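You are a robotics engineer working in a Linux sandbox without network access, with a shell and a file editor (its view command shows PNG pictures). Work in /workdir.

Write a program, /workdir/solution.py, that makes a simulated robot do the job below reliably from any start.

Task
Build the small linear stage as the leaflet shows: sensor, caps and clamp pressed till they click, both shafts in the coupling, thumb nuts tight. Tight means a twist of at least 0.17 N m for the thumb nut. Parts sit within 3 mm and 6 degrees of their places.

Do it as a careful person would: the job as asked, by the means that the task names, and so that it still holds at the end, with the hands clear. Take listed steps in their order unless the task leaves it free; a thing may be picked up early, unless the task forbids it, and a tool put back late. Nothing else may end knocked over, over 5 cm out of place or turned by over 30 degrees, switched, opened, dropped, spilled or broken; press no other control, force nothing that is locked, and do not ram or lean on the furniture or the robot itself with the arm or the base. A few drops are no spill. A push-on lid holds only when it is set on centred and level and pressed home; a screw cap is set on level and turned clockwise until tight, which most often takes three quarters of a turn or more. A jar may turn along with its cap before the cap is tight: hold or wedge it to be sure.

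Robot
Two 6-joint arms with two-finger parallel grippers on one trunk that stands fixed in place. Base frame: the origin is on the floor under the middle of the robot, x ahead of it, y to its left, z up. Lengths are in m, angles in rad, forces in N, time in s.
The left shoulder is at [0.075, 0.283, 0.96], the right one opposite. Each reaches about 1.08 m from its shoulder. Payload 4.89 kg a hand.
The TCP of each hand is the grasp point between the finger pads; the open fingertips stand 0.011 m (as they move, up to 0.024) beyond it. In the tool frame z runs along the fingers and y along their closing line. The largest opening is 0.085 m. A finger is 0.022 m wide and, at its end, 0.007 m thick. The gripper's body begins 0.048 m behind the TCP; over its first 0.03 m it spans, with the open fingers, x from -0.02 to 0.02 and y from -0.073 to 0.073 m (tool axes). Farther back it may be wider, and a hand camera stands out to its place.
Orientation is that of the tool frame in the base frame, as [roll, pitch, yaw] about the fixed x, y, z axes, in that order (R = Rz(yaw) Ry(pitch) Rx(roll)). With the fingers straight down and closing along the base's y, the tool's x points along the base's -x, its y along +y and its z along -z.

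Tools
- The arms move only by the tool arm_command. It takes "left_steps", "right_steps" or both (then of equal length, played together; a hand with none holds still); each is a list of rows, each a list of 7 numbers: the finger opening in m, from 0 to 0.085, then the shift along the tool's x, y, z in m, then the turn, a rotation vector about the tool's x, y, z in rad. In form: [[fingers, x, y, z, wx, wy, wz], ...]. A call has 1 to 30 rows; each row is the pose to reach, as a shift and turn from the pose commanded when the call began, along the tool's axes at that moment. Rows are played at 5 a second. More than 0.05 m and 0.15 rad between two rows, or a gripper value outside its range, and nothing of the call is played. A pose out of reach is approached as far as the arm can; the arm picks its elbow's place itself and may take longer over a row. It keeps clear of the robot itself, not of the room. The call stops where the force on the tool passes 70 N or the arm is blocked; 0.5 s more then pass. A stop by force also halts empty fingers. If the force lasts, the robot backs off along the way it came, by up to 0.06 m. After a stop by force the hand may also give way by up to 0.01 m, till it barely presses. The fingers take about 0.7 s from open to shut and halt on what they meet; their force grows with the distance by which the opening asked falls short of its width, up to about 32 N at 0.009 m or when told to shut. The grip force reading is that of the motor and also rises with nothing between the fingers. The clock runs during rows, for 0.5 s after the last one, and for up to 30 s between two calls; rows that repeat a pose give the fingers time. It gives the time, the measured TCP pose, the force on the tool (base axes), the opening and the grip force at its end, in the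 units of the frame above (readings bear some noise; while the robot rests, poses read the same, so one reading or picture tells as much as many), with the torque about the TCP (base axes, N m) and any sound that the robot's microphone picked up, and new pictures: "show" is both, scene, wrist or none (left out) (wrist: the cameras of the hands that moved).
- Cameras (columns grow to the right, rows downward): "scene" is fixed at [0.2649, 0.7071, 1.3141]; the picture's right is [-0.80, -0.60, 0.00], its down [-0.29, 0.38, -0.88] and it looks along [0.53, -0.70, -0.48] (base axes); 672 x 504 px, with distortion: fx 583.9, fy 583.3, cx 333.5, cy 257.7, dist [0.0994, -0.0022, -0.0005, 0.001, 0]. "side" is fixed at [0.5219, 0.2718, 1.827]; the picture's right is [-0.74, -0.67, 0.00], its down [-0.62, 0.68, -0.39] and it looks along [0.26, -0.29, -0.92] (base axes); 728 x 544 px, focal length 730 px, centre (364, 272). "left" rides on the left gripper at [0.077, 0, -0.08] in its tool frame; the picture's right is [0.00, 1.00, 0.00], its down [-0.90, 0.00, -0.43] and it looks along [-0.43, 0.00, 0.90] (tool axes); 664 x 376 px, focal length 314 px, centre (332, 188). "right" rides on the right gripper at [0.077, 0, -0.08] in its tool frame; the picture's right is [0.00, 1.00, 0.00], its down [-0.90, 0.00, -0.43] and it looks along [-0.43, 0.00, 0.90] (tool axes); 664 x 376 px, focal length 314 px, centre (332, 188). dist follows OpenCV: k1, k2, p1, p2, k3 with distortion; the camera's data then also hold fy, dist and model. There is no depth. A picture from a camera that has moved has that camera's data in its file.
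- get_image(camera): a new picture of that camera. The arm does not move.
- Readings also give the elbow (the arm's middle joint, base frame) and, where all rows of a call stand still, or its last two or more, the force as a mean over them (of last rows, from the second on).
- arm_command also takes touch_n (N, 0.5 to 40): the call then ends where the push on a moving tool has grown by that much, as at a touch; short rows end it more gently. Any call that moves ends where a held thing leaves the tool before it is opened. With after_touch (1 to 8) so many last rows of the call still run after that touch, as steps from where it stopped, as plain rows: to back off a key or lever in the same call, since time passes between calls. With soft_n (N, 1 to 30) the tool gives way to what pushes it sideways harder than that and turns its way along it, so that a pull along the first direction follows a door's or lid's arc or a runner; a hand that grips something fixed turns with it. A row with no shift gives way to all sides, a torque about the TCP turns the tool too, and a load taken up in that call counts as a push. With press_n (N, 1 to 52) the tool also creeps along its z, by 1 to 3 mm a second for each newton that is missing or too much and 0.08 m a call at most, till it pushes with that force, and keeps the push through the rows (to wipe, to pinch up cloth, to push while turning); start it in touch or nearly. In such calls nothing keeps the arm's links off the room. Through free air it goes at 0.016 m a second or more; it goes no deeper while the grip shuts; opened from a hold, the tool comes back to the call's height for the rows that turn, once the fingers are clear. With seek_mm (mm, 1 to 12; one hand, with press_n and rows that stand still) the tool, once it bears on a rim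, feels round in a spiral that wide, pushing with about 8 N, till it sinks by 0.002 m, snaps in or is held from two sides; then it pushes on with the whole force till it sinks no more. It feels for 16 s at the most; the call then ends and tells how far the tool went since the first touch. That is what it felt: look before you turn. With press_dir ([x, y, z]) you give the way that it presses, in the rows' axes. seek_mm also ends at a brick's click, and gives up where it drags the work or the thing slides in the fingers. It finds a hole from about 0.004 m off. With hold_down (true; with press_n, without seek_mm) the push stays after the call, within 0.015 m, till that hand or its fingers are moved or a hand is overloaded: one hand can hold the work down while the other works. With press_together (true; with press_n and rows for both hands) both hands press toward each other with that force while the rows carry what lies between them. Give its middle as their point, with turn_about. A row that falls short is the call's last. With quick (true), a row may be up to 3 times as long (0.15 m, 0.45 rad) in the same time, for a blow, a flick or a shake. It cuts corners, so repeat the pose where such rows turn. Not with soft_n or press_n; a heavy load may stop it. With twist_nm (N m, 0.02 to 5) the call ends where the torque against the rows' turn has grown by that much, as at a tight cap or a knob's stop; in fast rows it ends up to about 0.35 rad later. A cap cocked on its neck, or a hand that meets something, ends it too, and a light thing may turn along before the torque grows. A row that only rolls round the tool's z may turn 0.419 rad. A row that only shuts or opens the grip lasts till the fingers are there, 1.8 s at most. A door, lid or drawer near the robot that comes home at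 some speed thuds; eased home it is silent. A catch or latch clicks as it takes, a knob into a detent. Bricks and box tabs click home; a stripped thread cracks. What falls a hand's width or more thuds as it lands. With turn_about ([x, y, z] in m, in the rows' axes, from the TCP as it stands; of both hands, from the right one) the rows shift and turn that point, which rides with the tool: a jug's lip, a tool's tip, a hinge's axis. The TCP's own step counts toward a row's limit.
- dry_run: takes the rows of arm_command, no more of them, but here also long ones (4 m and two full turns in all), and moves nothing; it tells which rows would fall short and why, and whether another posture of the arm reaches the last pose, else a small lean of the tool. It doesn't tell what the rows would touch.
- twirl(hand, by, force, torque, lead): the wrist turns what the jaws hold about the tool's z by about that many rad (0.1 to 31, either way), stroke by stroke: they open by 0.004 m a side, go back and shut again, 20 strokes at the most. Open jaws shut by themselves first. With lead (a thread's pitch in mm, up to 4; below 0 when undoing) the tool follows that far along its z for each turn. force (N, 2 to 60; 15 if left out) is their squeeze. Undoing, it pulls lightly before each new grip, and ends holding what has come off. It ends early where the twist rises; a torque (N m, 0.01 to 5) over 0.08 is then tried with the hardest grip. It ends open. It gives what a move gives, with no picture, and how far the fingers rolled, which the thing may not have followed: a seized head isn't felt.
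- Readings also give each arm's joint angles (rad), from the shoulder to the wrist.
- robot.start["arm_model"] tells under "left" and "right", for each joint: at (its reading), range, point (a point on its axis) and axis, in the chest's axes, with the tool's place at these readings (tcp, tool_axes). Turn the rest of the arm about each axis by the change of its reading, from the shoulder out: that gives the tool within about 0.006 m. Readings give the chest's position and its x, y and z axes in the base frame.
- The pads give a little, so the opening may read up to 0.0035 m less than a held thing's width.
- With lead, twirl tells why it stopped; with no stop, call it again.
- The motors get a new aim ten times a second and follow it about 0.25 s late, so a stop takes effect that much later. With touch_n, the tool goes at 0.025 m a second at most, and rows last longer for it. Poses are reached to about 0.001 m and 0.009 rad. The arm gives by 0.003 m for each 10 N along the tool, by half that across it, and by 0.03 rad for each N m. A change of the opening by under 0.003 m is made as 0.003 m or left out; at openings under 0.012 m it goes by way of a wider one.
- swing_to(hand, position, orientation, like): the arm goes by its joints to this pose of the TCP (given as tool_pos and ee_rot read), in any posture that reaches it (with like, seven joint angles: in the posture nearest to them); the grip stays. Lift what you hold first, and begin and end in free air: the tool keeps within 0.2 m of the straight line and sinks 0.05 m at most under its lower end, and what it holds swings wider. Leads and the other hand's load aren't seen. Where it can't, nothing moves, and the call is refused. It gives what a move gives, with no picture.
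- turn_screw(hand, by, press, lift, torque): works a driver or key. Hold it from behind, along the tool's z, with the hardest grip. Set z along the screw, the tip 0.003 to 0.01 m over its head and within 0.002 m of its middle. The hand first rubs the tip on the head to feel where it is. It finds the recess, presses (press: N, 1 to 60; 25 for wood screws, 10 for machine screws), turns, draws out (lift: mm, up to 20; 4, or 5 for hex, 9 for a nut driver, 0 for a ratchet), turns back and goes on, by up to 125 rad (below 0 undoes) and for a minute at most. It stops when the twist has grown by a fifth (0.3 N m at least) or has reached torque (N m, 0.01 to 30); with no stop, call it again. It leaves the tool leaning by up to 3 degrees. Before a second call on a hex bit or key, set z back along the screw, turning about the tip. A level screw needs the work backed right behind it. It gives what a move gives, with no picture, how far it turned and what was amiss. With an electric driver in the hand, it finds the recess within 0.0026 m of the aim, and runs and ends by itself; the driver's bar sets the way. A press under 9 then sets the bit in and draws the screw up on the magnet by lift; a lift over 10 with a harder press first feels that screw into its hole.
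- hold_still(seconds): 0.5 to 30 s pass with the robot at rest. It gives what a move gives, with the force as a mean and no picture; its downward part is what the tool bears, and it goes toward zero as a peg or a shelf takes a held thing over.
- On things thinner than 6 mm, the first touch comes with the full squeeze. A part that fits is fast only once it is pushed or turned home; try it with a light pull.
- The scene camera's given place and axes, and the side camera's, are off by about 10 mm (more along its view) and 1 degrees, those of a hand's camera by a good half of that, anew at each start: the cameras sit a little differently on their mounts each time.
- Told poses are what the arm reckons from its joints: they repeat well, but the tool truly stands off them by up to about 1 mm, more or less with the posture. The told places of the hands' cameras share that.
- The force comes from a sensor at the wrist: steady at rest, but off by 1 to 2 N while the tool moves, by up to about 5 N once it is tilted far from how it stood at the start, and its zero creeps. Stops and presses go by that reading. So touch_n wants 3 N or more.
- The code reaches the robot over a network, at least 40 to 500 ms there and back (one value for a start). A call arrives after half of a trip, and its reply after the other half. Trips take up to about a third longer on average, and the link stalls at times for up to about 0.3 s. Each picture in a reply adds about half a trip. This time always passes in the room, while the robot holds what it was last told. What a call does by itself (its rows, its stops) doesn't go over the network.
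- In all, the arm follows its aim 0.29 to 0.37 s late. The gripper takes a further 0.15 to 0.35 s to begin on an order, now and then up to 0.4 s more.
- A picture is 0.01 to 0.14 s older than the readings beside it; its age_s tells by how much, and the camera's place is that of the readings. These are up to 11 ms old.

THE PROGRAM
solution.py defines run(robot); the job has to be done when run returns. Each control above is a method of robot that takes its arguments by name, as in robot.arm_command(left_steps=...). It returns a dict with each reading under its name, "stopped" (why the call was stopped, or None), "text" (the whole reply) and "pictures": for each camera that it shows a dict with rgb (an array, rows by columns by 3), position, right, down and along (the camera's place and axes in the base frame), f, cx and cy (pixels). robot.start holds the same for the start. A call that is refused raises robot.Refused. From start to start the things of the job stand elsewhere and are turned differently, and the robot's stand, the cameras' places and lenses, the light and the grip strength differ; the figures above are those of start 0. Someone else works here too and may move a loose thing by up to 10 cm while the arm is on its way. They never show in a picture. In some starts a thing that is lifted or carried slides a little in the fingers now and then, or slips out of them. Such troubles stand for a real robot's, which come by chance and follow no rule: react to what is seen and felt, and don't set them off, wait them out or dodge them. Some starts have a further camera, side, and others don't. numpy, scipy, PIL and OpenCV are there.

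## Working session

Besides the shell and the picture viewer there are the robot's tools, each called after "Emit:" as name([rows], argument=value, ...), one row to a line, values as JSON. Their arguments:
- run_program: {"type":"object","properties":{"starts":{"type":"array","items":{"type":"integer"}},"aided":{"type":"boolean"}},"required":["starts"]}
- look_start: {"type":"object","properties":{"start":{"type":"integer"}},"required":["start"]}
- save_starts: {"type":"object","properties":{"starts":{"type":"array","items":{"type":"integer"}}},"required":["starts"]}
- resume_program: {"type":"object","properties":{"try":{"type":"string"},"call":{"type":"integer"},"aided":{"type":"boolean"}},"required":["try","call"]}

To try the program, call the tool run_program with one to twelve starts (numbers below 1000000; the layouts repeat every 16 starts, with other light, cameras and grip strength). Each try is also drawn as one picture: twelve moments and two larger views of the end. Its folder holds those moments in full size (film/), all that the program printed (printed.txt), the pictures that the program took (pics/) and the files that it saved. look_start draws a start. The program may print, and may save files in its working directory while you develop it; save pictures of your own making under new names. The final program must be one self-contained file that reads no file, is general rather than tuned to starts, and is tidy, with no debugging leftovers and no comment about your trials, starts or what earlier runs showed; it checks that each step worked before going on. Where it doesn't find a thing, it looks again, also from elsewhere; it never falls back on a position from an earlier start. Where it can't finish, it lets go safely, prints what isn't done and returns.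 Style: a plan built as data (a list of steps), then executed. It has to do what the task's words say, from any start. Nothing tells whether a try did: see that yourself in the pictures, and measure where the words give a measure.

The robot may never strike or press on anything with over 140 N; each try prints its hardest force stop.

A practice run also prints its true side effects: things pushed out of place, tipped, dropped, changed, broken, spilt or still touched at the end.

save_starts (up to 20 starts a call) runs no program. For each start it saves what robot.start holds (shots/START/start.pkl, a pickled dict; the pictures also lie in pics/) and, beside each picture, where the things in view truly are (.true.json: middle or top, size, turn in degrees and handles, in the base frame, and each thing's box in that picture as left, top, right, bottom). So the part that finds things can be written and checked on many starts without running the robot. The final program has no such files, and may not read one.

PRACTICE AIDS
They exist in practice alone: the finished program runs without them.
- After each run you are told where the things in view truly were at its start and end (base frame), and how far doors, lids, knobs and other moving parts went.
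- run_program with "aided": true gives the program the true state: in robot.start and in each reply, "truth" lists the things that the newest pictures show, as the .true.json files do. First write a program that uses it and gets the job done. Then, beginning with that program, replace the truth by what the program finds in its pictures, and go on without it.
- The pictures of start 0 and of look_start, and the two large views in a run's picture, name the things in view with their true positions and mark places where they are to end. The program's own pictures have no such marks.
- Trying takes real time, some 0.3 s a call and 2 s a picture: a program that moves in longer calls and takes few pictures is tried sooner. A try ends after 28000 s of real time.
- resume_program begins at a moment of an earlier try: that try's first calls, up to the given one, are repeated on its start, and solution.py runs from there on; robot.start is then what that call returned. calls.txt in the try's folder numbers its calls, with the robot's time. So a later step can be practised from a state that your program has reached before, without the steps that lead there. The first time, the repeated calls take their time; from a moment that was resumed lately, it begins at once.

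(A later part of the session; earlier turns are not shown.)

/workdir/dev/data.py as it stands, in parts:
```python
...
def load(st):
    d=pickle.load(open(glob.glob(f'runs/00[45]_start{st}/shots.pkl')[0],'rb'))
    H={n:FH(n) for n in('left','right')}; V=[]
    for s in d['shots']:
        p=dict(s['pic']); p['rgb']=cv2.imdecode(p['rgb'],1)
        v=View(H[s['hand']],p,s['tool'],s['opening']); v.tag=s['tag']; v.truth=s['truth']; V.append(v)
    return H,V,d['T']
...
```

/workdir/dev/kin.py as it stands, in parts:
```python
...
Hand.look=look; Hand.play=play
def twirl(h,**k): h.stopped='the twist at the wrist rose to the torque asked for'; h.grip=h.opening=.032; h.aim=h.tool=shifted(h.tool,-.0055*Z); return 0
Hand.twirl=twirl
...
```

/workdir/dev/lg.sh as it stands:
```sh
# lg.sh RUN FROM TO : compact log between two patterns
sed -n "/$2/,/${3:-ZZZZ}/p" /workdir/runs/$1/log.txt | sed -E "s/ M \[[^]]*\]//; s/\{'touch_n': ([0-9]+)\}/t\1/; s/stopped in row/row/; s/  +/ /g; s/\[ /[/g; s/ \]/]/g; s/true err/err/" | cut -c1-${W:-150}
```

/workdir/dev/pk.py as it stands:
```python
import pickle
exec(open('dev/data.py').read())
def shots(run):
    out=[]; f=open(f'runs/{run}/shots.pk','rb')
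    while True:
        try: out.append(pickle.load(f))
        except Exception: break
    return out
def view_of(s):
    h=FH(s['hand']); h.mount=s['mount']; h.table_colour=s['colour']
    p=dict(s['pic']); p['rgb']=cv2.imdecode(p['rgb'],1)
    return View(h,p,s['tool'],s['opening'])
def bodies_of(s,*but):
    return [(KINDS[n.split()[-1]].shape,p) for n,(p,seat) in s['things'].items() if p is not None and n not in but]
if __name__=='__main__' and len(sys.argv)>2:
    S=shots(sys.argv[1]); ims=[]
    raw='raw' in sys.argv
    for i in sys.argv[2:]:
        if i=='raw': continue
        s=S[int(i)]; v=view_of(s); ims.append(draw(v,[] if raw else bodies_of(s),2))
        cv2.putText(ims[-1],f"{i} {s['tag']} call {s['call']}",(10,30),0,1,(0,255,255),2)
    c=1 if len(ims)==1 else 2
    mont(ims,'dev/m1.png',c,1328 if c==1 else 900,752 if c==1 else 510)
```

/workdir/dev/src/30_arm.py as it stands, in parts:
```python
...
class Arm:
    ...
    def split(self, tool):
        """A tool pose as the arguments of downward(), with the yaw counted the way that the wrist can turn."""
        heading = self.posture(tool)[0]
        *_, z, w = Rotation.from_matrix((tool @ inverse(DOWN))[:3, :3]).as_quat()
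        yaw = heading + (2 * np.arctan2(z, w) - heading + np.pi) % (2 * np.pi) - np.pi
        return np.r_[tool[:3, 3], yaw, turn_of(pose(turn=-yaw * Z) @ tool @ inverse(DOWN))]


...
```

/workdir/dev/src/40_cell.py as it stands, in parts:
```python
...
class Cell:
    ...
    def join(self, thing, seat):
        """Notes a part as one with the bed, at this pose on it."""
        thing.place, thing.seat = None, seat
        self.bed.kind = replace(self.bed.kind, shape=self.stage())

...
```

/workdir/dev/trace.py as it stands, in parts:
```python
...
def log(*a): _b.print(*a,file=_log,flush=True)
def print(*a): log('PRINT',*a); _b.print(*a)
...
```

Emit:
run_program(starts=[32,34,36,37,38,40,41,42,44,45,46,47], aided=true)

```text
start 32: the program ran to its end; ended at 1544 s after 551 calls; force stops 0; side effects: none; picture: runs/014_start32/film.png
truly, at the start (base frame, m): stage bed middle [0.881, -0.032, 0.778], turned -92.0 degrees; small carriage middle [0.889, -0.509, 0.767], turned 44.0 degrees; lead screw middle [0.781, 0.061, 0.751], turned 82.0 degrees; shaft coupling middle [0.97, 0.284, 0.757], turned -145.0 degrees; stepper motor middle [0.686, -0.052, 0.761], turned -79.0 degrees; stage plate middle [0.909, 0.36, 0.761], turned -63.0 degrees; limit sensor middle [0.686, -0.186, 0.755], turned -38.0 degrees; bearing cap middle [0.773, -0.226, 0.748], turned 75.0 degrees; bearing cap middle [1.015, -0.392, 0.748], turned 55.0 degrees; motor clamp middle [0.707, 0.045, 0.748], turned 10.0 degrees; thumb nut middle [0.839, -0.4, 0.749], turned 75.0 degrees; thumb nut middle [0.721, -0.432, 0.749], turned 19.0 degrees; parts rest middle [0.929, 0.32, 0.748], turned -63.0 degrees
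truly, at the end (base frame, m): stage bed middle [0.882, -0.032, 0.778], turned -92.0 degrees; small carriage middle [0.88, -0.087, 0.787], turned -91.0 degrees; lead screw middle [0.88, -0.084, 0.786], turned -92.0 degrees; shaft coupling middle [0.884, 0.031, 0.785], turned 179.0 degrees; stepper motor middle [0.885, 0.076, 0.786], turned -92.0 degrees; stage plate middle [0.88, -0.087, 0.803], turned 88.0 degrees; limit sensor middle [0.851, -0.152, 0.775], turned -92.0 degrees; bearing cap middle [0.877, -0.191, 0.799], turned 88.0 degrees; bearing cap middle [0.883, 0.005, 0.799], turned 88.0 degrees; motor clamp middle [0.886, 0.079, 0.815], turned 88.0 degrees; thumb nut middle [0.9, -0.106, 0.817], turned -40.0 degrees; thumb nut middle [0.86, -0.069, 0.817], turned -35.0 degrees
The linear stage is built.

start 34: the program ran to its end; ended at 1196 s after 355 calls; force stops 0; side effects: none; picture: runs/014_start34/film.png
truly, at the start (base frame, m): stage bed middle [0.834, -0.014, 0.778], turned -88.0 degrees; small carriage middle [0.698, -0.275, 0.767], turned 10.0 degrees; lead screw middle [0.734, -0.017, 0.751], turned -85.0 degrees; shaft coupling middle [0.854, 0.285, 0.757], turned -162.0 degrees; stepper motor middle [0.669, -0.041, 0.761], turned 92.0 degrees; stage plate middle [0.818, 0.375, 0.761], turned -80.0 degrees; limit sensor middle [0.868, -0.261, 0.755], turned -84.0 degrees; bearing cap middle [0.988, -0.373, 0.748], turned 154.0 degrees; bearing cap middle [0.653, -0.142, 0.748], turned -151.0 degrees; motor clamp middle [0.65, 0.116, 0.748], turned -14.0 degrees; thumb nut middle [1.082, -0.312, 0.749], turned 148.0 degrees; thumb nut middle [0.731, -0.182, 0.749], turned -63.0 degrees; parts rest middle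 [0.826, 0.331, 0.748], turned -80.0 degrees
truly, at the end (base frame, m): stage bed middle [0.834, -0.014, 0.778], turned -88.0 degrees; small carriage middle [0.835, -0.069, 0.787], turned 92.0 degrees; lead screw middle [0.835, -0.066, 0.786], turned -88.0 degrees; shaft coupling middle [0.832, 0.05, 0.785], turned 2.0 degrees; stepper motor middle [0.83, 0.095, 0.786], turned -88.0 degrees; stage plate middle [0.835, -0.07, 0.803], turned 92.0 degrees; limit sensor middle [0.81, -0.136, 0.775], turned -89.0 degrees; bearing cap middle [0.838, -0.173, 0.799], turned -88.0 degrees; bearing cap middle [0.833, 0.023, 0.799], turned -88.0 degrees; motor clamp middle [0.831, 0.097, 0.815], turned 92.0 degrees; thumb nut middle [0.856, -0.087, 0.817], turned -18.0 degrees; thumb nut middle [0.815, -0.052, 0.817], turned 23.0 degrees; parts rest middle [0.826, 0.331, 0.748], turned -80.0 degrees
The linear stage is built.

start 36: the program ran to its end; ended at 1027 s after 315 calls; force stops 0; side effects: none; picture: runs/014_start36/film.png
truly, at the start (base frame, m): stage bed middle [0.813, -0.057, 0.778], turned -88.0 degrees; small carriage middle [0.662, -0.487, 0.767], turned -63.0 degrees; lead screw middle [0.677, 0.03, 0.751], turned -112.0 degrees; shaft coupling middle [0.94, 0.22, 0.757], turned -175.0 degrees; stepper motor middle [0.717, 0.206, 0.761], turned 176.0 degrees; stage plate middle [0.925, 0.316, 0.761], turned -93.0 degrees; limit sensor middle [0.729, -0.215, 0.755], turned 80.0 degrees; bearing cap middle [0.939, -0.235, 0.748], turned 65.0 degrees; bearing cap middle [1.093, -0.405, 0.748], turned 90.0 degrees; motor clamp middle [0.94, 0.064, 0.748], turned 55.0 degrees; thumb nut middle [0.957, -0.309, 0.749],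 turned 14.0 degrees; thumb nut middle [0.686, -0.19, 0.749], turned -164.0 degrees
truly, at the end (base frame, m): stage bed middle [0.813, -0.057, 0.778], turned -88.0 degrees; small carriage middle [0.815, -0.111, 0.787], turned -87.0 degrees; lead screw middle [0.815, -0.108, 0.786], turned -88.0 degrees; shaft coupling middle [0.811, 0.007, 0.785], turned 3.0 degrees; stepper motor middle [0.809, 0.052, 0.786], turned -88.0 degrees; stage plate middle [0.815, -0.111, 0.803], turned -88.0 degrees; limit sensor middle [0.791, -0.179, 0.775], turned 92.0 degrees; bearing cap middle [0.812, -0.02, 0.799], turned 92.0 degrees; bearing cap middle [0.819, -0.216, 0.799], turned -88.0 degrees; motor clamp middle [0.809, 0.054, 0.815], turned 92.0 degrees; thumb nut middle [0.836, -0.128, 0.817], turned 105.0 degrees; thumb nut middle [0.794, -0.094, 0.817], turned -71.0 degrees
The linear stage is built.

start 37: the program ran to its end; ended at 1942 s after 454 calls; force stops 0; side effects: none; picture: runs/014_start37/film.png
truly, at the start (base frame, m): stage bed middle [0.831, 0.038, 0.778], turned 92.0 degrees; small carriage middle [0.748, -0.401, 0.767], turned 156.0 degrees; lead screw middle [0.721, -0.055, 0.751], turned -102.0 degrees; shaft coupling middle [0.916, 0.287, 0.757], turned -178.0 degrees; stepper motor middle [0.754, 0.293, 0.761], turned 100.0 degrees; stage plate middle [0.905, 0.384, 0.761], turned -96.0 degrees; limit sensor middle [0.842, -0.265, 0.755], turned -178.0 degrees; bearing cap middle [0.92, -0.219, 0.748], turned 144.0 degrees; bearing cap middle [0.949, -0.152, 0.748], turned 176.0 degrees; motor clamp middle [0.948, 0.127, 0.748], turned -95.0 degrees; thumb nut middle [0.981, -0.363, 0.749], turned -175.0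 degrees; thumb nut middle [0.928, -0.289, 0.749], turned 68.0 degrees; parts rest middle [0.901, 0.339, 0.748], turned -96.0 degrees
truly, at the end (base frame, m): stage bed middle [0.831, 0.038, 0.778], turned 92.0 degrees; small carriage middle [0.83, 0.092, 0.787], turned 93.0 degrees; lead screw middle [0.83, 0.09, 0.786], turned 92.0 degrees; shaft coupling middle [0.834, -0.026, 0.785], turned -178.0 degrees; stepper motor middle [0.835, -0.07, 0.786], turned 92.0 degrees; stage plate middle [0.829, 0.093, 0.803], turned -87.0 degrees; limit sensor middle [0.854, 0.16, 0.775], turned -88.0 degrees; bearing cap middle [0.833, 0.001, 0.799], turned -88.0 degrees; bearing cap middle [0.826, 0.197, 0.799], turned -88.0 degrees; motor clamp middle [0.835, -0.073, 0.815], turned -88.0 degrees; thumb nut middle [0.809, 0.11, 0.817], turned -56.0 degrees; thumb nut middle [0.85, 0.075, 0.817], turned 177.0 degrees
The linear stage is built.

start 38: the program ran to its end; ended at 531 s after 309 calls; force stops 0; side effects: none; picture: runs/014_start38/film.png
truly, at the start (base frame, m): stage bed middle [0.813, -0.046, 0.778], turned -83.0 degrees; small carriage middle [0.749, -0.348, 0.767], turned 78.0 degrees; lead screw middle [0.725, -0.042, 0.751], turned -90.0 degrees; shaft coupling middle [0.998, 0.232, 0.757], turned -170.0 degrees; stepper motor middle [0.736, 0.26, 0.761], turned -169.0 degrees; stage plate middle [0.975, 0.326, 0.761], turned -88.0 degrees; limit sensor middle [0.748, -0.277, 0.755], turned -179.0 degrees; bearing cap middle [0.834, -0.292, 0.748], turned -92.0 degrees; bearing cap middle [0.874, -0.46, 0.748], turned 100.0 degrees; motor clamp middle [0.665, 0.032, 0.748], turned 19.0 degrees; thumb nut middle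 [0.673, -0.083, 0.749], turned -39.0 degrees; thumb nut middle [0.747, -0.433, 0.749], turned -49.0 degrees; parts rest middle [0.977, 0.281, 0.748], turned -88.0 degrees
truly, at the end (base frame, m): stage bed middle [0.813, -0.046, 0.778], turned -83.0 degrees; small carriage middle [0.749, -0.348, 0.767], turned 78.0 degrees; lead screw middle [0.725, -0.042, 0.751], turned -90.0 degrees; shaft coupling middle [0.998, 0.232, 0.757], turned -170.0 degrees; stepper motor middle [0.736, 0.26, 0.761], turned -169.0 degrees; stage plate middle [0.975, 0.326, 0.761], turned -88.0 degrees; limit sensor middle [0.696, -0.231, 0.746], turned 90.0 degrees; bearing cap middle [0.834, -0.292, 0.748], turned -92.0 degrees; bearing cap middle [0.874, -0.46, 0.748], turned 100.0 degrees; motor clamp middle [0.665, 0.032, 0.748], turned 19.0 degrees; thumb nut middle [0.673, -0.083, 0.749], turned -39.0 degrees; thumb nut middle [0.747, -0.433, 0.749], turned -49.0 degrees
Stopped: the sensor could not be taken the right way. Not done: sensor (click_in), carriage (set_on), screw (set_on), first cap (click_in), second cap (click_in), coupling (slide_on), motor (slide_on), coupling (true_up), motor (true_up), clamp (click_in), carriage (true_up), plate (set_on), first nut (start_thread), first nut (tighten), plate (true_up), second nut (start_thread), second nut (tighten), plate (true_up), coupling (true_up)

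start 40: the program ran to its end; ended at 590 s after 274 calls; force stops 0; side effects: none; picture: runs/014_start40/film.png
truly, at the start (base frame, m): stage bed middle [0.848, 0.003, 0.778], turned -87.0 degrees; small carriage middle [0.746, 0.021, 0.767], turned 174.0 degrees; lead screw middle [0.943, 0.099, 0.751], turned -97.0 degrees; shaft coupling middle [0.944, 0.311, 0.757], turned 159.0 degrees; stepper motor middle [0.785, 0.328, 0.761], turned -90.0 degrees; stage plate middle [0.972, 0.404, 0.761], turned -119.0 degrees; limit sensor middle [0.709, -0.223, 0.755], turned -17.0 degrees; bearing cap middle [0.924, -0.239, 0.748], turned -128.0 degrees; bearing cap middle [0.769, -0.33, 0.748], turned 113.0 degrees; motor clamp middle [0.736, 0.127, 0.748], turned 173.0 degrees; thumb nut middle [0.855, -0.269, 0.749], turned -80.0 degrees; thumb nut middle [0.92, -0.406, 0.749], turned 179.0 degrees
truly, at the end (base frame, m): stage bed middle [0.848, 0.002, 0.778], turned -87.0 degrees; small carriage middle [0.852, -0.051, 0.787], turned 93.0 degrees; lead screw middle [0.851, -0.049, 0.786], turned -87.0 degrees; shaft coupling middle [0.844, 0.066, 0.786], turned -86.0 degrees; stepper motor middle [0.711, 0.273, 0.761], turned -90.0 degrees; stage plate middle [0.972, 0.404, 0.761], turned -119.0 degrees; limit sensor middle [0.828, -0.12, 0.775], turned -86.0 degrees; bearing cap middle [0.857, -0.156, 0.799], turned -87.0 degrees; bearing cap middle [0.846, 0.039, 0.799], turned 93.0 degrees; motor clamp middle [0.736, 0.127, 0.748], turned 173.0 degrees; thumb nut middle [0.855, -0.269, 0.749], turned -80.0 degrees; thumb nut middle [0.92, -0.406, 0.749], turned 179.0 degrees
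Stopped: the bed is no longer where it was. Not done: motor (slide_on), coupling (true_up), motor (true_up), clamp (click_in), carriage (true_up), plate (set_on), first nut (start_thread), first nut (tighten), plate (true_up), second nut (start_thread), second nut (tighten), plate (true_up), coupling (true_up)

start 41: the program ran to its end; ended at 501 s after 232 calls; force stops 0; side effects: none; picture: runs/014_start41/film.png
truly, at the start (base frame, m): stage bed middle [0.874, -0.179, 0.778], turned -91.0 degrees; small carriage middle [0.932, -0.639, 0.767], turned 76.0 degrees; lead screw middle [0.737, -0.134, 0.751], turned 94.0 degrees; shaft coupling middle [0.938, 0.128, 0.757], turned -173.0 degrees; stepper motor middle [0.738, 0.15, 0.761], turned 104.0 degrees; stage plate middle [0.92, 0.223, 0.761], turned -91.0 degrees; limit sensor middle [0.889, -0.565, 0.755], turned 56.0 degrees; bearing cap middle [0.642, -0.103, 0.748], turned -9.0 degrees; bearing cap middle [0.955, -0.445, 0.748], turned -68.0 degrees; motor clamp middle [0.918, 0.05, 0.748], turned 85.0 degrees; thumb nut middle [0.694, -0.31, 0.749], turned 70.0 degrees; thumb nut middle [0.687, -0.415, 0.749], turned -88.0 degrees; parts rest middle [0.919, 0.178, 0.748], turned -91.0 degrees
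truly, at the end (base frame, m): stage bed middle [0.873, -0.179, 0.778], turned -92.0 degrees; small carriage middle [0.872, -0.233, 0.787], turned 88.0 degrees; lead screw middle [0.771, -0.182, 0.759], turned 178.0 degrees; shaft coupling middle [0.938, 0.128, 0.757], turned -173.0 degrees; stepper motor middle [0.738, 0.15, 0.761], turned 104.0 degrees; stage plate middle [0.92, 0.223, 0.761], turned -91.0 degrees; limit sensor middle [0.843, -0.299, 0.775], turned 89.0 degrees; bearing cap middle [0.642, -0.103, 0.748], turned -9.0 degrees; bearing cap middle [0.955, -0.445, 0.748], turned -68.0 degrees; motor clamp middle [0.918, 0.05, 0.748], turned 85.0 degrees; thumb nut middle [0.694, -0.31, 0.749], turned 70.0 degrees; thumb nut middle [0.687, -0.415, 0.749], turned -88.0 degrees
Stopped: the screw is nowhere to be seen. Not done: screw (set_on), first cap (click_in), second cap (click_in), coupling (slide_on), motor (slide_on), coupling (true_up), motor (true_up), clamp (click_in), carriage (true_up), plate (set_on), first nut (start_thread), first nut (tighten), plate (true_up), second nut (start_thread), second nut (tighten), plate (true_up), coupling (true_up)

start 42: the program ran to its end; ended at 1079 s after 368 calls; force stops 0; side effects: none; picture: runs/014_start42/film.png
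truly, at the start (base frame, m): stage bed middle [0.885, -0.2, 0.778], turned -90.0 degrees; small carriage middle [0.767, -0.455, 0.767], turned 62.0 degrees; lead screw middle [0.75, -0.258, 0.751], turned -80.0 degrees; shaft coupling middle [0.85, 0.106, 0.757], turned 162.0 degrees; stepper motor middle [0.782, -0.059, 0.761], turned -65.0 degrees; stage plate middle [0.873, 0.2, 0.761], turned -116.0 degrees; limit sensor middle [0.979, -0.458, 0.755], turned 162.0 degrees; bearing cap middle [0.922, -0.493, 0.748], turned -68.0 degrees; bearing cap middle [0.97, -0.302, 0.748], turned -52.0 degrees; motor clamp middle [0.991, 0.13, 0.748], turned -11.0 degrees; thumb nut middle [0.812, -0.342, 0.749], turned 175.0 degrees; thumb nut middle [0.869, -0.639, 0.749], turned 8.0 degrees; parts rest middle [0.853, 0.16, 0.748], turned -116.0 degrees
truly, at the end (base frame, m): stage bed middle [0.885, -0.2, 0.778], turned -90.0 degrees; small carriage middle [0.885, -0.254, 0.787], turned 91.0 degrees; lead screw middle [0.885, -0.251, 0.786], turned -90.0 degrees; shaft coupling middle [0.885, -0.136, 0.785], turned 179.0 degrees; stepper motor middle [0.885, -0.092, 0.786], turned -90.0 degrees; stage plate middle [0.885, -0.254, 0.803], turned -89.0 degrees; limit sensor middle [0.858, -0.321, 0.775], turned 90.0 degrees; bearing cap middle [0.885, -0.163, 0.799], turned 90.0 degrees; bearing cap middle [0.885, -0.359, 0.799], turned -90.0 degrees; motor clamp middle [0.885, -0.089, 0.815], turned -90.0 degrees; thumb nut middle [0.865, -0.237, 0.817], turned -91.0 degrees; thumb nut middle [0.905, -0.272, 0.817], turned 121.0 degrees
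The linear stage is built.

start 44: the program ran to its end; ended at 1321 s after 414 calls; force stops 0; side effects: none; picture: runs/014_start44/film.png
truly, at the start (base frame, m): stage bed middle [0.865, -0.152, 0.778], turned -89.0 degrees; small carriage middle [0.898, -0.443, 0.767], turned -171.0 degrees; lead screw middle [0.762, -0.143, 0.751], turned -106.0 degrees; shaft coupling middle [0.902, 0.242, 0.757], turned 171.0 degrees; stepper motor middle [0.721, 0.235, 0.761], turned -80.0 degrees; stage plate middle [0.911, 0.339, 0.761], turned -107.0 degrees; limit sensor middle [0.665, 0.022, 0.755], turned 175.0 degrees; bearing cap middle [0.951, -0.118, 0.748], turned 102.0 degrees; bearing cap middle [0.74, -0.304, 0.748], turned 33.0 degrees; motor clamp middle [0.875, 0.108, 0.748], turned -31.0 degrees; thumb nut middle [0.681, -0.285, 0.749], turned -2.0 degrees; thumb nut middle [0.943, -0.513, 0.749], turned 61.0 degrees; parts rest middle [0.898, 0.296, 0.748], turned -107.0 degrees
truly, at the end (base frame, m): stage bed middle [0.867, -0.152, 0.778], turned -89.0 degrees; small carriage middle [0.868, -0.206, 0.787], turned 92.0 degrees; lead screw middle [0.868, -0.203, 0.786], turned -89.0 degrees; shaft coupling middle [0.866, -0.087, 0.785], turned 1.0 degrees; stepper motor middle [0.865, -0.043, 0.786], turned -88.0 degrees; stage plate middle [0.867, -0.206, 0.803], turned -88.0 degrees; limit sensor middle [0.842, -0.273, 0.775], turned -88.0 degrees; bearing cap middle [0.87, -0.311, 0.799], turned 91.0 degrees; bearing cap middle [0.866, -0.115, 0.799], turned 91.0 degrees; motor clamp middle [0.865, -0.041, 0.815], turned -89.0 degrees; thumb nut middle [0.847, -0.189, 0.817], turned 79.0 degrees; thumb nut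 middle [0.888, -0.223, 0.817], turned 163.0 degrees
The linear stage is built.

start 45: the program ran to its end; ended at 994 s after 350 calls; force stops 0; side effects: none; picture: runs/014_start45/film.png
truly, at the start (base frame, m): stage bed middle [0.836, -0.019, 0.778], turned -90.0 degrees; small carriage middle [0.885, -0.487, 0.767], turned -26.0 degrees; lead screw middle [0.7, -0.037, 0.751], turned 90.0 degrees; shaft coupling middle [0.835, 0.274, 0.757], turned -175.0 degrees; stepper motor middle [0.711, 0.334, 0.761], turned 95.0 degrees; stage plate middle [0.819, 0.37, 0.761], turned -93.0 degrees; limit sensor middle [0.642, -0.275, 0.755], turned 167.0 degrees; bearing cap middle [0.952, -0.316, 0.748], turned 44.0 degrees; bearing cap middle [0.812, -0.254, 0.748], turned -161.0 degrees; motor clamp middle [0.928, 0.058, 0.748], turned -35.0 degrees; thumb nut middle [0.762, -0.139, 0.749], turned 43.0 degrees; thumb nut middle [0.679, -0.234, 0.749], turned -151.0 degrees; parts rest middle [0.817, 0.325, 0.748], turned -93.0 degrees
truly, at the end (base frame, m): stage bed middle [0.836, -0.019, 0.778], turned -90.0 degrees; small carriage middle [0.836, -0.073, 0.787], turned -90.0 degrees; lead screw middle [0.836, -0.071, 0.786], turned -90.0 degrees; shaft coupling middle [0.837, 0.046, 0.785], turned 178.0 degrees; stepper motor middle [0.837, 0.09, 0.786], turned -90.0 degrees; stage plate middle [0.835, -0.073, 0.803], turned -90.0 degrees; limit sensor middle [0.809, -0.14, 0.775], turned 90.0 degrees; bearing cap middle [0.835, -0.178, 0.799], turned 90.0 degrees; bearing cap middle [0.837, 0.018, 0.799], turned -90.0 degrees; motor clamp middle [0.837, 0.092, 0.815], turned -90.0 degrees; thumb nut middle [0.816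, -0.055, 0.817], turned 122.0 degrees; thumb nut middle [0.856, -0.091, 0.817], turned -57.0 degrees; parts rest middle [0.817, 0.325, 0.748], turned -93.0 degrees
The linear stage is built.

start 46: the program ran to its end; ended at 942 s after 319 calls; force stops 0; side effects: none; picture: runs/014_start46/film.png
truly, at the start (base frame, m): stage bed middle [0.806, -0.201, 0.778], turned -85.0 degrees; small carriage middle [0.898, -0.532, 0.767], turned 154.0 degrees; lead screw middle [0.709, -0.241, 0.751], turned -95.0 degrees; shaft coupling middle [1.023, 0.088, 0.757], turned -150.0 degrees; stepper motor middle [0.628, -0.305, 0.761], turned 112.0 degrees; stage plate middle [0.969, 0.168, 0.761], turned -68.0 degrees; limit sensor middle [0.9, -0.348, 0.755], turned 99.0 degrees; bearing cap middle [0.793, -0.533, 0.748], turned 138.0 degrees; bearing cap middle [0.938, -0.39, 0.748], turned -124.0 degrees; motor clamp middle [0.799, 0.201, 0.748], turned -33.0 degrees; thumb nut middle [0.977, -0.492, 0.749], turned 124.0 degrees; thumb nut middle [0.698, -0.436, 0.749], turned 141.0 degrees
truly, at the end (base frame, m): stage bed middle [0.806, -0.201, 0.778], turned -85.0 degrees; small carriage middle [0.811, -0.257, 0.787], turned -84.0 degrees; lead screw middle [0.811, -0.254, 0.786], turned -85.0 degrees; shaft coupling middle [0.801, -0.138, 0.785], turned -175.0 degrees; stepper motor middle [0.797, -0.093, 0.786], turned -85.0 degrees; stage plate middle [0.811, -0.257, 0.803], turned -84.0 degrees; limit sensor middle [0.79, -0.324, 0.775], turned 95.0 degrees; bearing cap middle [0.821, -0.36, 0.799], turned 95.0 degrees; bearing cap middle [0.803, -0.164, 0.799], turned -85.0 degrees; motor clamp middle [0.797, -0.091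, 0.815], turned 95.0 degrees; thumb nut middle [0.833, -0.273, 0.817], turned -136.0 degrees; thumb nut middle [0.79, -0.241, 0.817], turned -118.0 degrees
The linear stage is built.

start 47: the program ran to its end; ended at 1049 s after 347 calls; force stops 0; side effects: none; picture: runs/014_start47/film.png
truly, at the start (base frame, m): stage bed middle [0.865, 0.027, 0.778], turned -119.0 degrees; small carriage middle [0.844, -0.374, 0.767], turned -85.0 degrees; lead screw middle [0.66, -0.114, 0.751], turned 91.0 degrees; shaft coupling middle [0.851, 0.297, 0.757], turned 162.0 degrees; stepper motor middle [0.696, 0.332, 0.761], turned 164.0 degrees; stage plate middle [0.875, 0.391, 0.761], turned -116.0 degrees; limit sensor middle [0.98, -0.31, 0.755], turned -30.0 degrees; bearing cap middle [0.848, -0.473, 0.748], turned 152.0 degrees; bearing cap middle [1.041, -0.413, 0.748], turned 101.0 degrees; motor clamp middle [0.659, 0.126, 0.748], turned -157.0 degrees; thumb nut middle [0.899, -0.235, 0.749], turned 111.0 degrees; thumb nut middle [0.912, -0.329, 0.749], turned -107.0 degrees; parts rest middle [0.855, 0.351, 0.748], turned -116.0 degrees
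truly, at the end (base frame, m): stage bed middle [0.834, 0.027, 0.778], turned -119.0 degrees; small carriage middle [0.808, -0.021, 0.787], turned -118.0 degrees; lead screw middle [0.809, -0.018, 0.786], turned -119.0 degrees; shaft coupling middle [0.865, 0.083, 0.785], turned 151.0 degrees; stepper motor middle [0.886, 0.122, 0.786], turned -119.0 degrees; stage plate middle [0.807, -0.021, 0.803], turned -117.0 degrees; limit sensor middle [0.752, -0.066, 0.775], turned 61.0 degrees; bearing cap middle [0.851, 0.06, 0.799], turned 61.0 degrees; bearing cap middle [0.757, -0.112, 0.799], turned 61.0 degrees; motor clamp middle [0.887, 0.124, 0.815], turned -119.0 degrees; thumb nut middle [0.817, -0.046, 0.817], turned -170.0 degrees; thumb nut middle [0.798, 0.005, 0.817], turned -13.0 degrees
The linear stage is built.
```

```bash
cd /workdir; cat > dev/sum.py <<'EOF'
import sys,glob,re,collections
for f in sorted(glob.glob(f'runs/{sys.argv[1]}*/log.txt')):
    L=open(f).read().splitlines(); out=[]; steps=[]
    for l in L:
        m=re.match(r'STEP (\w+) (.*) call (\d+)',l)
        if m: steps.append([m[1][:5]+' '+m[2],int(m[3]),collections.Counter()])
        if l.startswith('TROUBLE') and steps: steps[-1][2][re.sub(r' score.*','',l[8:]).replace('the ','')[:60]]+=1
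        if steps and re.search(r'SEATED \w+ False|held_in_place False|inspect \w+ False',l): steps[-1][2][l.split()[0]+'-']+=1
        m=re.search(r"'heard': '([^']*)'",l)
        if m and m[1]!='snap' and steps: steps[-1][2]['HEARD '+m[1]]+=1
    end=re.search(r'calls (\d+)',L[-1]); ends=[s[1] for s in steps[1:]]+[int(end[1]) if end else 0]
    print(f.split('/')[1],'OK' if any('is built' in l for l in L) else 'FAILED',L[-1][4:],'|',' | '.join(f"{n} {e-c}"+(' '+'; '.join(f'{k} x{v}' for k,v in t.items()) if t else '') for (n,c,t),e in zip(steps,ends) if t or e-c>42))
EOF
python3 dev/sum.py 014
```

```text
014_start32 OK cpu 97 calls 551 pics 137 | set_o plate 49 fingers did not close on plate as they should x1 | start first nut 198 nut slipped out of fingers x3; nut could not be taken right way x1 | tight first nut 18 first nut does not get tight x1 | start second nut 67 HEARD thud x2; nut slipped out of fingers x2; fingers did not close on nut as they should x1 | tight second nut 18 second nut does not get tight x1 | true_ plate 4 SEATED- x1
014_start34 OK cpu 74 calls 355 pics 91 | slide motor 45 bed is no longer where it was x1 | tight first nut 18 first nut does not get tight x1 | tight second nut 18 second nut does not get tight x1
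014_start36 OK cpu 69 calls 315 pics 83 | true_ plate 4 SEATED- x1
014_start37 OK cpu 87 calls 454 pics 99 | tight first nut 42 first nut does not get tight x3 | true_ plate 4 SEATED- x1 | tight second nut 69 second nut does not get tight x5
014_start38 FAILED cpu 73 calls 309 pics 85 | click sensor 291 bed is no longer where it was x1; sensor does not stay in line x3; sensor slipped out of fingers x1; sensor could not be taken right way x1
014_start40 FAILED cpu 63 calls 274 pics 74 | slide motor 112 bed is no longer where it was x6
014_start41 FAILED cpu 65 calls 232 pics 80 | click sensor 90 | set_o screw 106 screw slipped out of fingers x1; inspect- x3; screw is nowhere to be seen x5
014_start42 OK cpu 70 calls 368 pics 94 | click clamp 51
014_start44 OK cpu 79 calls 414 pics 102 | slide coupling 44 | click clamp 51 | set_o plate 62 plate slipped out of fingers x1; fingers did not close on plate as they should x1 | tight second nut 30 second nut does not get tight x2 | true_ plate 4 SEATED- x1
014_start45 OK cpu 70 calls 350 pics 90 | slide motor 39 fingers did not close on motor as they should x1 | true_ plate 14 SEATED- x1
014_start46 OK cpu 65 calls 319 pics 86 | true_ plate 4 SEATED- x1 | true_ plate 4 SEATED- x1
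014_start47 OK cpu 71 calls 347 pics 90 | click sensor 45
```

```bash
cd /workdir; W=170 sh dev/lg.sh 014_start38 "survey" "STEP set_on carr" | head -64
```

```text
survey [-3.1 -6.4 -13.6][-1.8 0.3 0.1] [1. 2.6 -14.1][-0.2 -0.4 0.1] missing [] bed [825.2 -44.1 733.7][0.3 -0.4 -81.4]
STEP click_in sensor call 18 t 31.8 cpu 42
 spot bed True [809. -16.4 739.6][-0.3 0.2 -82.8] pics [9] | err [-4. 29.6 -0.4] tilt 0
 spot sensor True [750.2 -275.7 754.9][0. -0. 0.7] pics [9] | err [2.2 1.3 -0.1] tilt 0 on bed [221.4 -92.7 15.]
 inspect sensor True [750.1 -275.9 754.9][0. -0. 0.5] pic 10 | err [2.1 1.1 -0.1] tilt 0 on bed [221.4 -92.7 15.]
 grasp right w 0.014 cost 0.0 lean 0 roll 90 spare 222 stop False
 load pic 12 score 0.94 d [-1.7 0.1 4.8] [-0.2 -2.3 0.1] w 0.0141 | err [2.6 1.4 -4.7] tilt 0 on bed [95.7 -24.8 115.]
 bed False 0.34 d [0. 0. 0.][0. 0. 0.] | err [-4. 29.6 -0.4] tilt 0
TROUBLE the bed is no longer where it was score 0.34 pic 12 call 31
 spot bed True [820.7 -45.2 733.2][0.5 -0.5 -83.] pics [13] | err [7.7 0.8 -6.8] tilt 0
 inspect bed True [820.6 -45. 732.5][0.6 -0.7 -83.1] pic 14 | err [7.6 1. -7.5] tilt 0
 load pic 15 score 0.94 d [-1.3 0. 4.4] [-0.3 -2.1 0.1] w 0.0141 | err [2.3 0.7 -4.9] tilt 2 on bed [169.5 -137.7 50.]
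 # 39 r t4 F [0.0, -0.5, 0.7] w 0.0141 row 12 touch 
 at [169.4 -142.4 19.8][-0.9 0.1 -6.9]
 inspect sensor True [699.1 -230.4 754.9][0. -0. -90.5] pic 16 | err [2.1 0.6 -0.1] tilt 0 on bed [169.5 -137.7 15.]
 grasp right w 0.014 cost 0.0 lean 0 roll -5 spare 261 stop False
 load pic 18 score 0.93 d [-1.7 0. 5.4] [-0.1 -2.4 -0.1] w 0.0141 | err [2.2 1.3 -5.4] tilt 1 on bed [121.4 -20.9 115.]
 bed True 0.82 d [-1.1 -1.1 -0.1][0.2 0.1 -0.1] | err [6.4 1.9 -7.7] tilt 0
 load pic 19 score 0.85 d [-0.2 -0. 3.5] [-0.1 -2.4 -0.1] w 0.0141 | err [0.8 1.5 -4.2] tilt 1 on bed [121. -23.9 46.]
 bed True 0.7 d [-0. -1.6 -0.1][0.1 0. 0.] | err [4.8 1.8 -7.8] tilt 0
 # 55 r t4 F [-0.2, -0.8, 0.4] w 0.0141 row 4 touch 
 at [120.9 -26.5 47.9][-0.1 -0.3 -0.1]
 # 56 r t8 F [0.3, -0.9, 0.6] w 0.0141 row 5 touch 
 at [120.9 -26.5 47.9][-0.1 -0.3 -0.1]
 # 57 r t12 F [0.0, -1.2, 1.0] w 0.0141 row 6 touch 
 at [120.9 -26.6 47.9][-0.1 -0.3 -0.1]
 load pic 20 score 0.89 d [-0.5 -0. 4.] [-0.1 -2.3 -0.1] w 0.0141 | err [0.8 1.7 -3.9] tilt 1 on bed [121. -23.9 43.]
 bed True 0.7 d [-0.1 -0.1 0.2][0. 0. 0.1] | err [4.7 1.9 -7.7] tilt 0
 # 61 r t4 F [-0.3, -0.2, 0.0] w 0.0141 row 4 touch 
 at [120.4 -26.7 47.2][-0. 0.4 -0.1]
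 # 62 r t8 F [-0.2, -0.2, 0.6] w 0.0141 row 5 touch 
 at [120.2 -26.5 47.2][-0. 0.4 -0.1]
 # 63 r t12 F [-0.4, -0.6, 0.4] w 0.0141 row 6 touch 
 at [120.1 -26.5 47.2][-0. 0.4 -0.1]
 load pic 21 score 0.75 d [1. -0.2 1.7] [-0.3 -3. -0.1] w 0.0141 | err [-0.3 0.7 -1.6] tilt 1 on bed [120. -23.8 44.]
 bed True 0.7 d [0.1 0. -0.1][0.1 -0. -0.] | err [4.8 1.8 -7.7] tilt 0
 load pic 22 score 0.84 d [-0.7 -0.1 4.3] [-0.2 -2.2 -0.2] w 0.0141 | err [1.3 1.1 -4.3] tilt 2 on bed [120. -23.8 43.]
 bed True 0.71 d [-0.1 -0. 0.][0. -0. -0.1] | err [4.7 1.9 -7.7] tilt 0
 load pic 23 score 0.86 d [-0.6 -0.1 4.1] [-0.1 -2.2 -0.3] w 0.0141 | err [1.7 1.5 -4.2] tilt 1 on bed [120.6 -26.9 43.]
 bed True 0.7 d [0.1 0. -0.][-0. 0. 0.2] | err [4.8 1.8 -7.7] tilt 0
 load pic 24 score 0.89 d [-0.4 -0. 3.8] [-0.1 -2.4 -0.3] w 0.0141 | err [1.1 1.7 -3.8] tilt 1 on bed [121.7 -26. 43.]
 bed True 0.69 d [0. -0.1 0.2][0. 0. -0.1] | err [4.7 1.7 -7.5] tilt 0
 # 73 r t4 F [-0.3, -0.3, 0.0] w 0.0141 row 4 touch 
 at [120.8 -28.1 47.2][-0.1 -0.2 -0.1]
 # 74 r t8 F [-0.2, -0.8, 0.1] w 0.0141 row 5 touch 
 at [120.8 -28.2 47.1][-0.1 -0.3 -0.1]
 # 75 r t12 F [-0.5, -0.5, -0.4] w 0.0141 row 6 touch 
 at [120.8 -28.4 46.9][-0.1 -0.3 0.]
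 load pic 25 score 0.9 d [-0.4 0. 3.8] [-0.1 -2.3 -0.2] w 0.0141 | err [1.5 1.2 -3.4] tilt 1 on bed [120.7 -25.9 43.]
 bed True 0.69 d [-0. -0. 0.][0.1 -0. -0.1] | err [4.7 1.8 -7.5] tilt 0
 # 79 r t4 F [-0.4, -0.6, -0.7] w 0.0141 row 4 touch 
 at [121.1 -26.8 47.6][-0.1 -0.1 -0.]
 # 80 r t8 F [-0.5, -0.7, -0.1] w 0.0141 row 5 touch 
 at [121.1 -26.9 47.6][-0.1 -0.2 -0.]
 # 81 r t12 F [-0.8, -0.4, 0.1] w 0.0141 row 6 touch 
 at [121.1 -26.9 47.6][-0.1 -0.2 -0.]
 load pic 26 score 0.89 d [-0.4 0. 3.8] [-0.2 -2.4 -0.2] w 0.0141 | err [1.3 1.4 -3.8] tilt 1 on bed [120.9 -24.9 43.]
 bed True 0.71 d [-0.1 -0. -0.2][0. -0. -0.] | err [4.7 1.9 -7.8] tilt 0
 # 85 r t4 F [-1.1, -0.2, 0.1] w 0.0141 row 4 touch 
 at [120.2 -27.9 47.2][-0.2 -0. -0.]
 # 86 r t8 F [-0.5, -0.3, -0.2] w 0.0141 row 5 touch 
 at [120.3 -28.1 47.][-0.2 -0.1 -0.]
 # 87 r t12 F [-1.2, -0.2, 0.7] w 0.0141 row 6 touch 
 at [120. -27.9 46.9][0.1 0.2 0.1]
```

```bash
cd /workdir; sed -n "/STEP start_thread second/,/STEP true_up plate/p" runs/014_start37/log.txt | grep -v "load pic\|bed True\|inspect" | sed -E "s/\{'hand[^}]*\}//; s/ +/ /g; s/the twist at the wrist rose to the torque asked for/TIGHT/; s/'fingers rolled'//" | grep -v "twirled to" | cut -c1-170 | head -36
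```

```text
STEP start_thread second nut call 333 t 1094.0 cpu 71
 grasp right w 0.022 cost 0.0 lean 15 roll -7 spare 66 stop [ 695.5 -101.2 769.3] 15
 # 346 r {'touch_n': 4} F [-0.1, -0.8, 1.1] M [0.1, 0.03, 0.06] w 0.0211 stopped in row 11 touch 
 at [-131.8 136.1 7.7][ 0.2 -0. -77. ]
 grasp left w 0.022 cost 0.0 lean 0 roll -2 spare 102 stop False
 # 363 l {'touch_n': 4} F [0.7, 0.3, 0.7] M [-0.03, -0.03, 0.0] w 0.022 stopped in row 7 touch 
 at [72.2 20. 82. ][ 0.2 0.2 -105. ]
 # 364 l {'twist_nm': 0.1} F [0.2, 0.8, 0.1] M [-0.04, -0.03, 0.01] w 0.022 None 
 # 365 l {'touch_n': 4} F [0.0, 0.3, -1.3] M [-0.01, -0.07, 0.01] w 0.022 stopped in row 8 touch 
 at [72.2 20.7 82.2][ 0.1 -0.3 100.1]
 # 366 l {'touch_n': 5} F [-0.1, -0.1, -2.5] M [0.05, -0.01, 0.0] w 0.022 stopped in row 8 touch 
 at [72.2 20.2 82.2][ 0.2 -0.2 100.1]
STEP tighten second nut call 368 t 1171.3 cpu 74
 # 371 l F [0.0, 0.3, -0.3] M [-0.03, 0.0, -0.02] w 0.0328 None {: 18.326, 'strokes': 7}
 # 372 l F [-0.1, 0.1, -0.2] M [-0.04, -0.01, -0.01] w 0.0337 TIGHT {: 15.202, 'strokes': 7}
 # 373 l F [-0.1, -0.1, -0.2] M [0.0, -0.02, 0.01] w 0.0328 TIGHT {: 0.925, 'strokes': 2}
 # 374 l F [-0.3, 0.1, -0.2] M [-0.03, -0.06, 0.01] w 0.0328 TIGHT {: 0.908, 'strokes': 2}
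 # 375 l F [0.0, 0.0, -0.2] M [-0.01, 0.0, 0.01] w 0.0328 TIGHT {: 0.925, 'strokes': 2}
 # 376 l F [-0.2, 0.0, 0.2] M [-0.01, -0.05, 0.0] w 0.0328 TIGHT {: 0.908, 'strokes': 2}
TROUBLE the second nut does not get tight score 0.7 pic 88 call 378
 # 383 l F [-0.3, 0.3, 0.0] M [-0.05, -0.04, -0.01] w 0.0337 TIGHT {: 0.611, 'strokes': 2}
 # 384 l F [0.1, 0.1, -0.2] M [-0.01, 0.01, 0.0] w 0.0328 TIGHT {: 0.977, 'strokes': 2}
 # 385 l F [0.2, 0.3, -0.2] M [-0.06, 0.01, -0.02] w 0.0328 TIGHT {: 0.977, 'strokes': 2}
 # 386 l F [0.0, 0.1, 0.1] M [-0.01, -0.01, -0.02] w 0.0328 TIGHT {: 0.977, 'strokes': 2}
 # 387 l F [-0.1, -0.1, 0.1] M [0.01, -0.03, -0.01] w 0.0328 TIGHT {: 0.977, 'strokes': 2}
 # 388 l F [-0.1, -0.1, 0.0] M [0.01, -0.02, -0.01] w 0.0328 TIGHT {: 0.977, 'strokes': 2}
TROUBLE the second nut does not get tight score 0.01 pic 89 call 390
 # 395 l F [-0.1, 0.5, -0.2] M [-0.06, -0.02, 0.0] w 0.0337 TIGHT {: 0.611, 'strokes': 2}
 # 396 l F [-0.3, 0.0, 0.0] M [-0.01, -0.05, -0.01] w 0.0328 TIGHT {: 0.977, 'strokes': 2}
 # 397 l F [-0.2, 0.2, 0.1] M [-0.02, -0.05, -0.02] w 0.0328 TIGHT {: 0.977, 'strokes': 2}
 # 398 l F [0.0, 0.0, -0.6] M [-0.01, 0.0, -0.01] w 0.0328 TIGHT {: 0.977, 'strokes': 2}
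 # 399 l F [0.1, -0.1, -0.4] M [-0.01, -0.02, -0.01] w 0.0328 TIGHT {: 0.977, 'strokes': 2}
 # 400 l F [-0.1, 0.0, -0.2] M [-0.02, 0.0, 0.01] w 0.0328 TIGHT {: 0.977, 'strokes': 2}
TROUBLE the second nut does not get tight score 0.01 pic 90 call 402
 # 407 l F [0.0, 0.1, 0.0] M [-0.02, 0.0, 0.02] w 0.0337 TIGHT {: 0.611, 'strokes': 2}
 # 408 l F [0.1, 0.0, 0.1] M [-0.01, 0.0, -0.01] w 0.0328 TIGHT {: 0.925, 'strokes': 2}
```

```bash
cd /workdir; grep -h "^survey" runs/014*/log.txt | sed -E 's/ +/ /g'; python3 dev/pk.py 014_start38 10 14 12 19; python3 - <<'EOF'
import sys; sys.argv=['x']
exec(open('dev/pk.py').read())
import glob
for r in sorted(glob.glob('runs/014*')):
    f=open(r+'/shots.pk','rb'); S=[pickle.load(f) for _ in range(4)]
    print(r[-2:],[(round(s['pic']['f'],1),s['pic']['cx'],s['pic']['cy'],s['opening']) for s in S[:3]],[k for k in S[0]['pic'] if k not in('rgb','position','right','down','along','f','cx','cy')])
EOF
```

```text
survey [9.7 0.1 2.2][ 0.2 -0.4 0.7] [-2.5 -0.6 11. ][-0. 0.1 -0.3] missing [] bed [879.6 -31.4 739.1][ 0.1 -0. -91.7]
survey [-1.4 -4.7 1.1][-0.2 0.1 0.8] [ 1.2 -2.7 11.5][-0.1 0.1 -0.4] missing [] bed [835.2 -15. 739.2][ 0.1 -0.1 -88.3]
survey [ 0.1 -0.5 -0.2][-0.6 0.4 -0.5] [-2.7 0.6 7.4][ 0.6 0.1 -0.6] missing [] bed [814.3 -58.1 738.9][ 0. -0. -88.]
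survey [-1.8 3.1 2.3][ 0. 0.1 -0.3] [ 1.4 -3.9 0.2][ 0.4 -0.3 -0.1] missing [] bed [831.9 37.2 740.4][-0. -0.2 91.9]
survey [ -3.1 -6.4 -13.6][-1.8 0.3 0.1] [ 1. 2.6 -14.1][-0.2 -0.4 0.1] missing [] bed [825.2 -44.1 733.7][ 0.3 -0.4 -81.4]
survey [-1.1 2.1 -6.5][-0.2 -0.2 0.4] [ 0.4 6.3 -0.5][-0.2 -0.4 -0.3] missing [] bed [847.1 3. 739.8][ -0. 0.1 -86.6]
survey [ 3.3 -5.6 -13.9][-0.5 -0.1 -0.3] [ 0.3 -6.1 -3.9][0.9 0.2 0.2] missing [] bed [ 873.8 -178.7 736.4][ 0.4 -0.1 -91.4]
survey [ 1.5 -2. -3.9][ 0. 0.3 -0.3] [-0.8 -3.4 -1.5][-0. 0.3 0.2] missing [] bed [ 885.2 -201.3 739.7][ 0.2 0. -90. ]
survey [-1. -2.8 -2.8][0.5 0. 1.1] [ 1.4 -0.8 -8.4][-0.1 0.6 0.1] missing [] bed [ 866.3 -151.5 738.6][ -0.2 0. -88.8]
survey [ 0.9 5. -4.3][-0. 0.2 0.2] [-4. 3.1 -2.5][0.1 0.2 0.1] missing [] bed [838. -19.5 739.4][ 0.1 -0.1 -90. ]
survey [ 3.3 -0.4 -6.2][-0.1 0.2 0.3] [-2. -3. 6.5][-0.2 0.5 -0.4] missing [] bed [ 807. -201.7 738.9][ 0.2 0.1 -84.6]
survey [-2.6 2.8 -6.2][-0.3 0.3 -0.3] [-7.5 -4.3 1. ][-0.2 -0.2 -0.2] missing [] bed [863.4 27.1 739.7][ -0.1 0.2 -119. ]
32 [(314.2, 332.0, 188.0, 0.0853), (314.2, 332.0, 188.0, 0.0853), (314.2, 332.0, 188.0, 0.0853)] ['age_s']
34 [(314.2, 332.0, 188.0, 0.0851), (314.2, 332.0, 188.0, 0.0851), (314.2, 332.0, 188.0, 0.0851)] ['age_s']
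36 [(314.2, 332.0, 188.0, 0.0852), (314.2, 332.0, 188.0, 0.0852), (314.2, 332.0, 188.0, 0.0852)] ['age_s']
37 [(314.2, 332.0, 188.0, 0.0851), (314.2, 332.0, 188.0, 0.0851), (314.2, 332.0, 188.0, 0.0851)] ['age_s']
38 [(314.2, 332.0, 188.0, 0.0851), (314.2, 332.0, 188.0, 0.0851), (314.2, 332.0, 188.0, 0.0851)] ['age_s']
40 [(314.2, 332.0, 188.0, 0.0852), (314.2, 332.0, 188.0, 0.0852), (314.2, 332.0, 188.0, 0.0852)] ['age_s']
41 [(314.2, 332.0, 188.0, 0.0853), (314.2, 332.0, 188.0, 0.0853), (314.2, 332.0, 188.0, 0.0853)] ['age_s']
42 [(314.2, 332.0, 188.0, 0.0851), (314.2, 332.0, 188.0, 0.0851), (314.2, 332.0, 188.0, 0.0851)] ['age_s']
44 [(314.2, 332.0, 188.0, 0.0853), (314.2, 332.0, 188.0, 0.0853), (314.2, 332.0, 188.0, 0.0853)] ['age_s']
45 [(314.2, 332.0, 188.0, 0.0853), (314.2, 332.0, 188.0, 0.0853), (314.2, 332.0, 188.0, 0.0853)] ['age_s']
46 [(314.2, 332.0, 188.0, 0.0853), (314.2, 332.0, 188.0, 0.0853), (314.2, 332.0, 188.0, 0.0853)] ['age_s']
47 [(314.2, 332.0, 188.0, 0.0851), (314.2, 332.0, 188.0, 0.0851), (314.2, 332.0, 188.0, 0.0851)] ['age_s']
```

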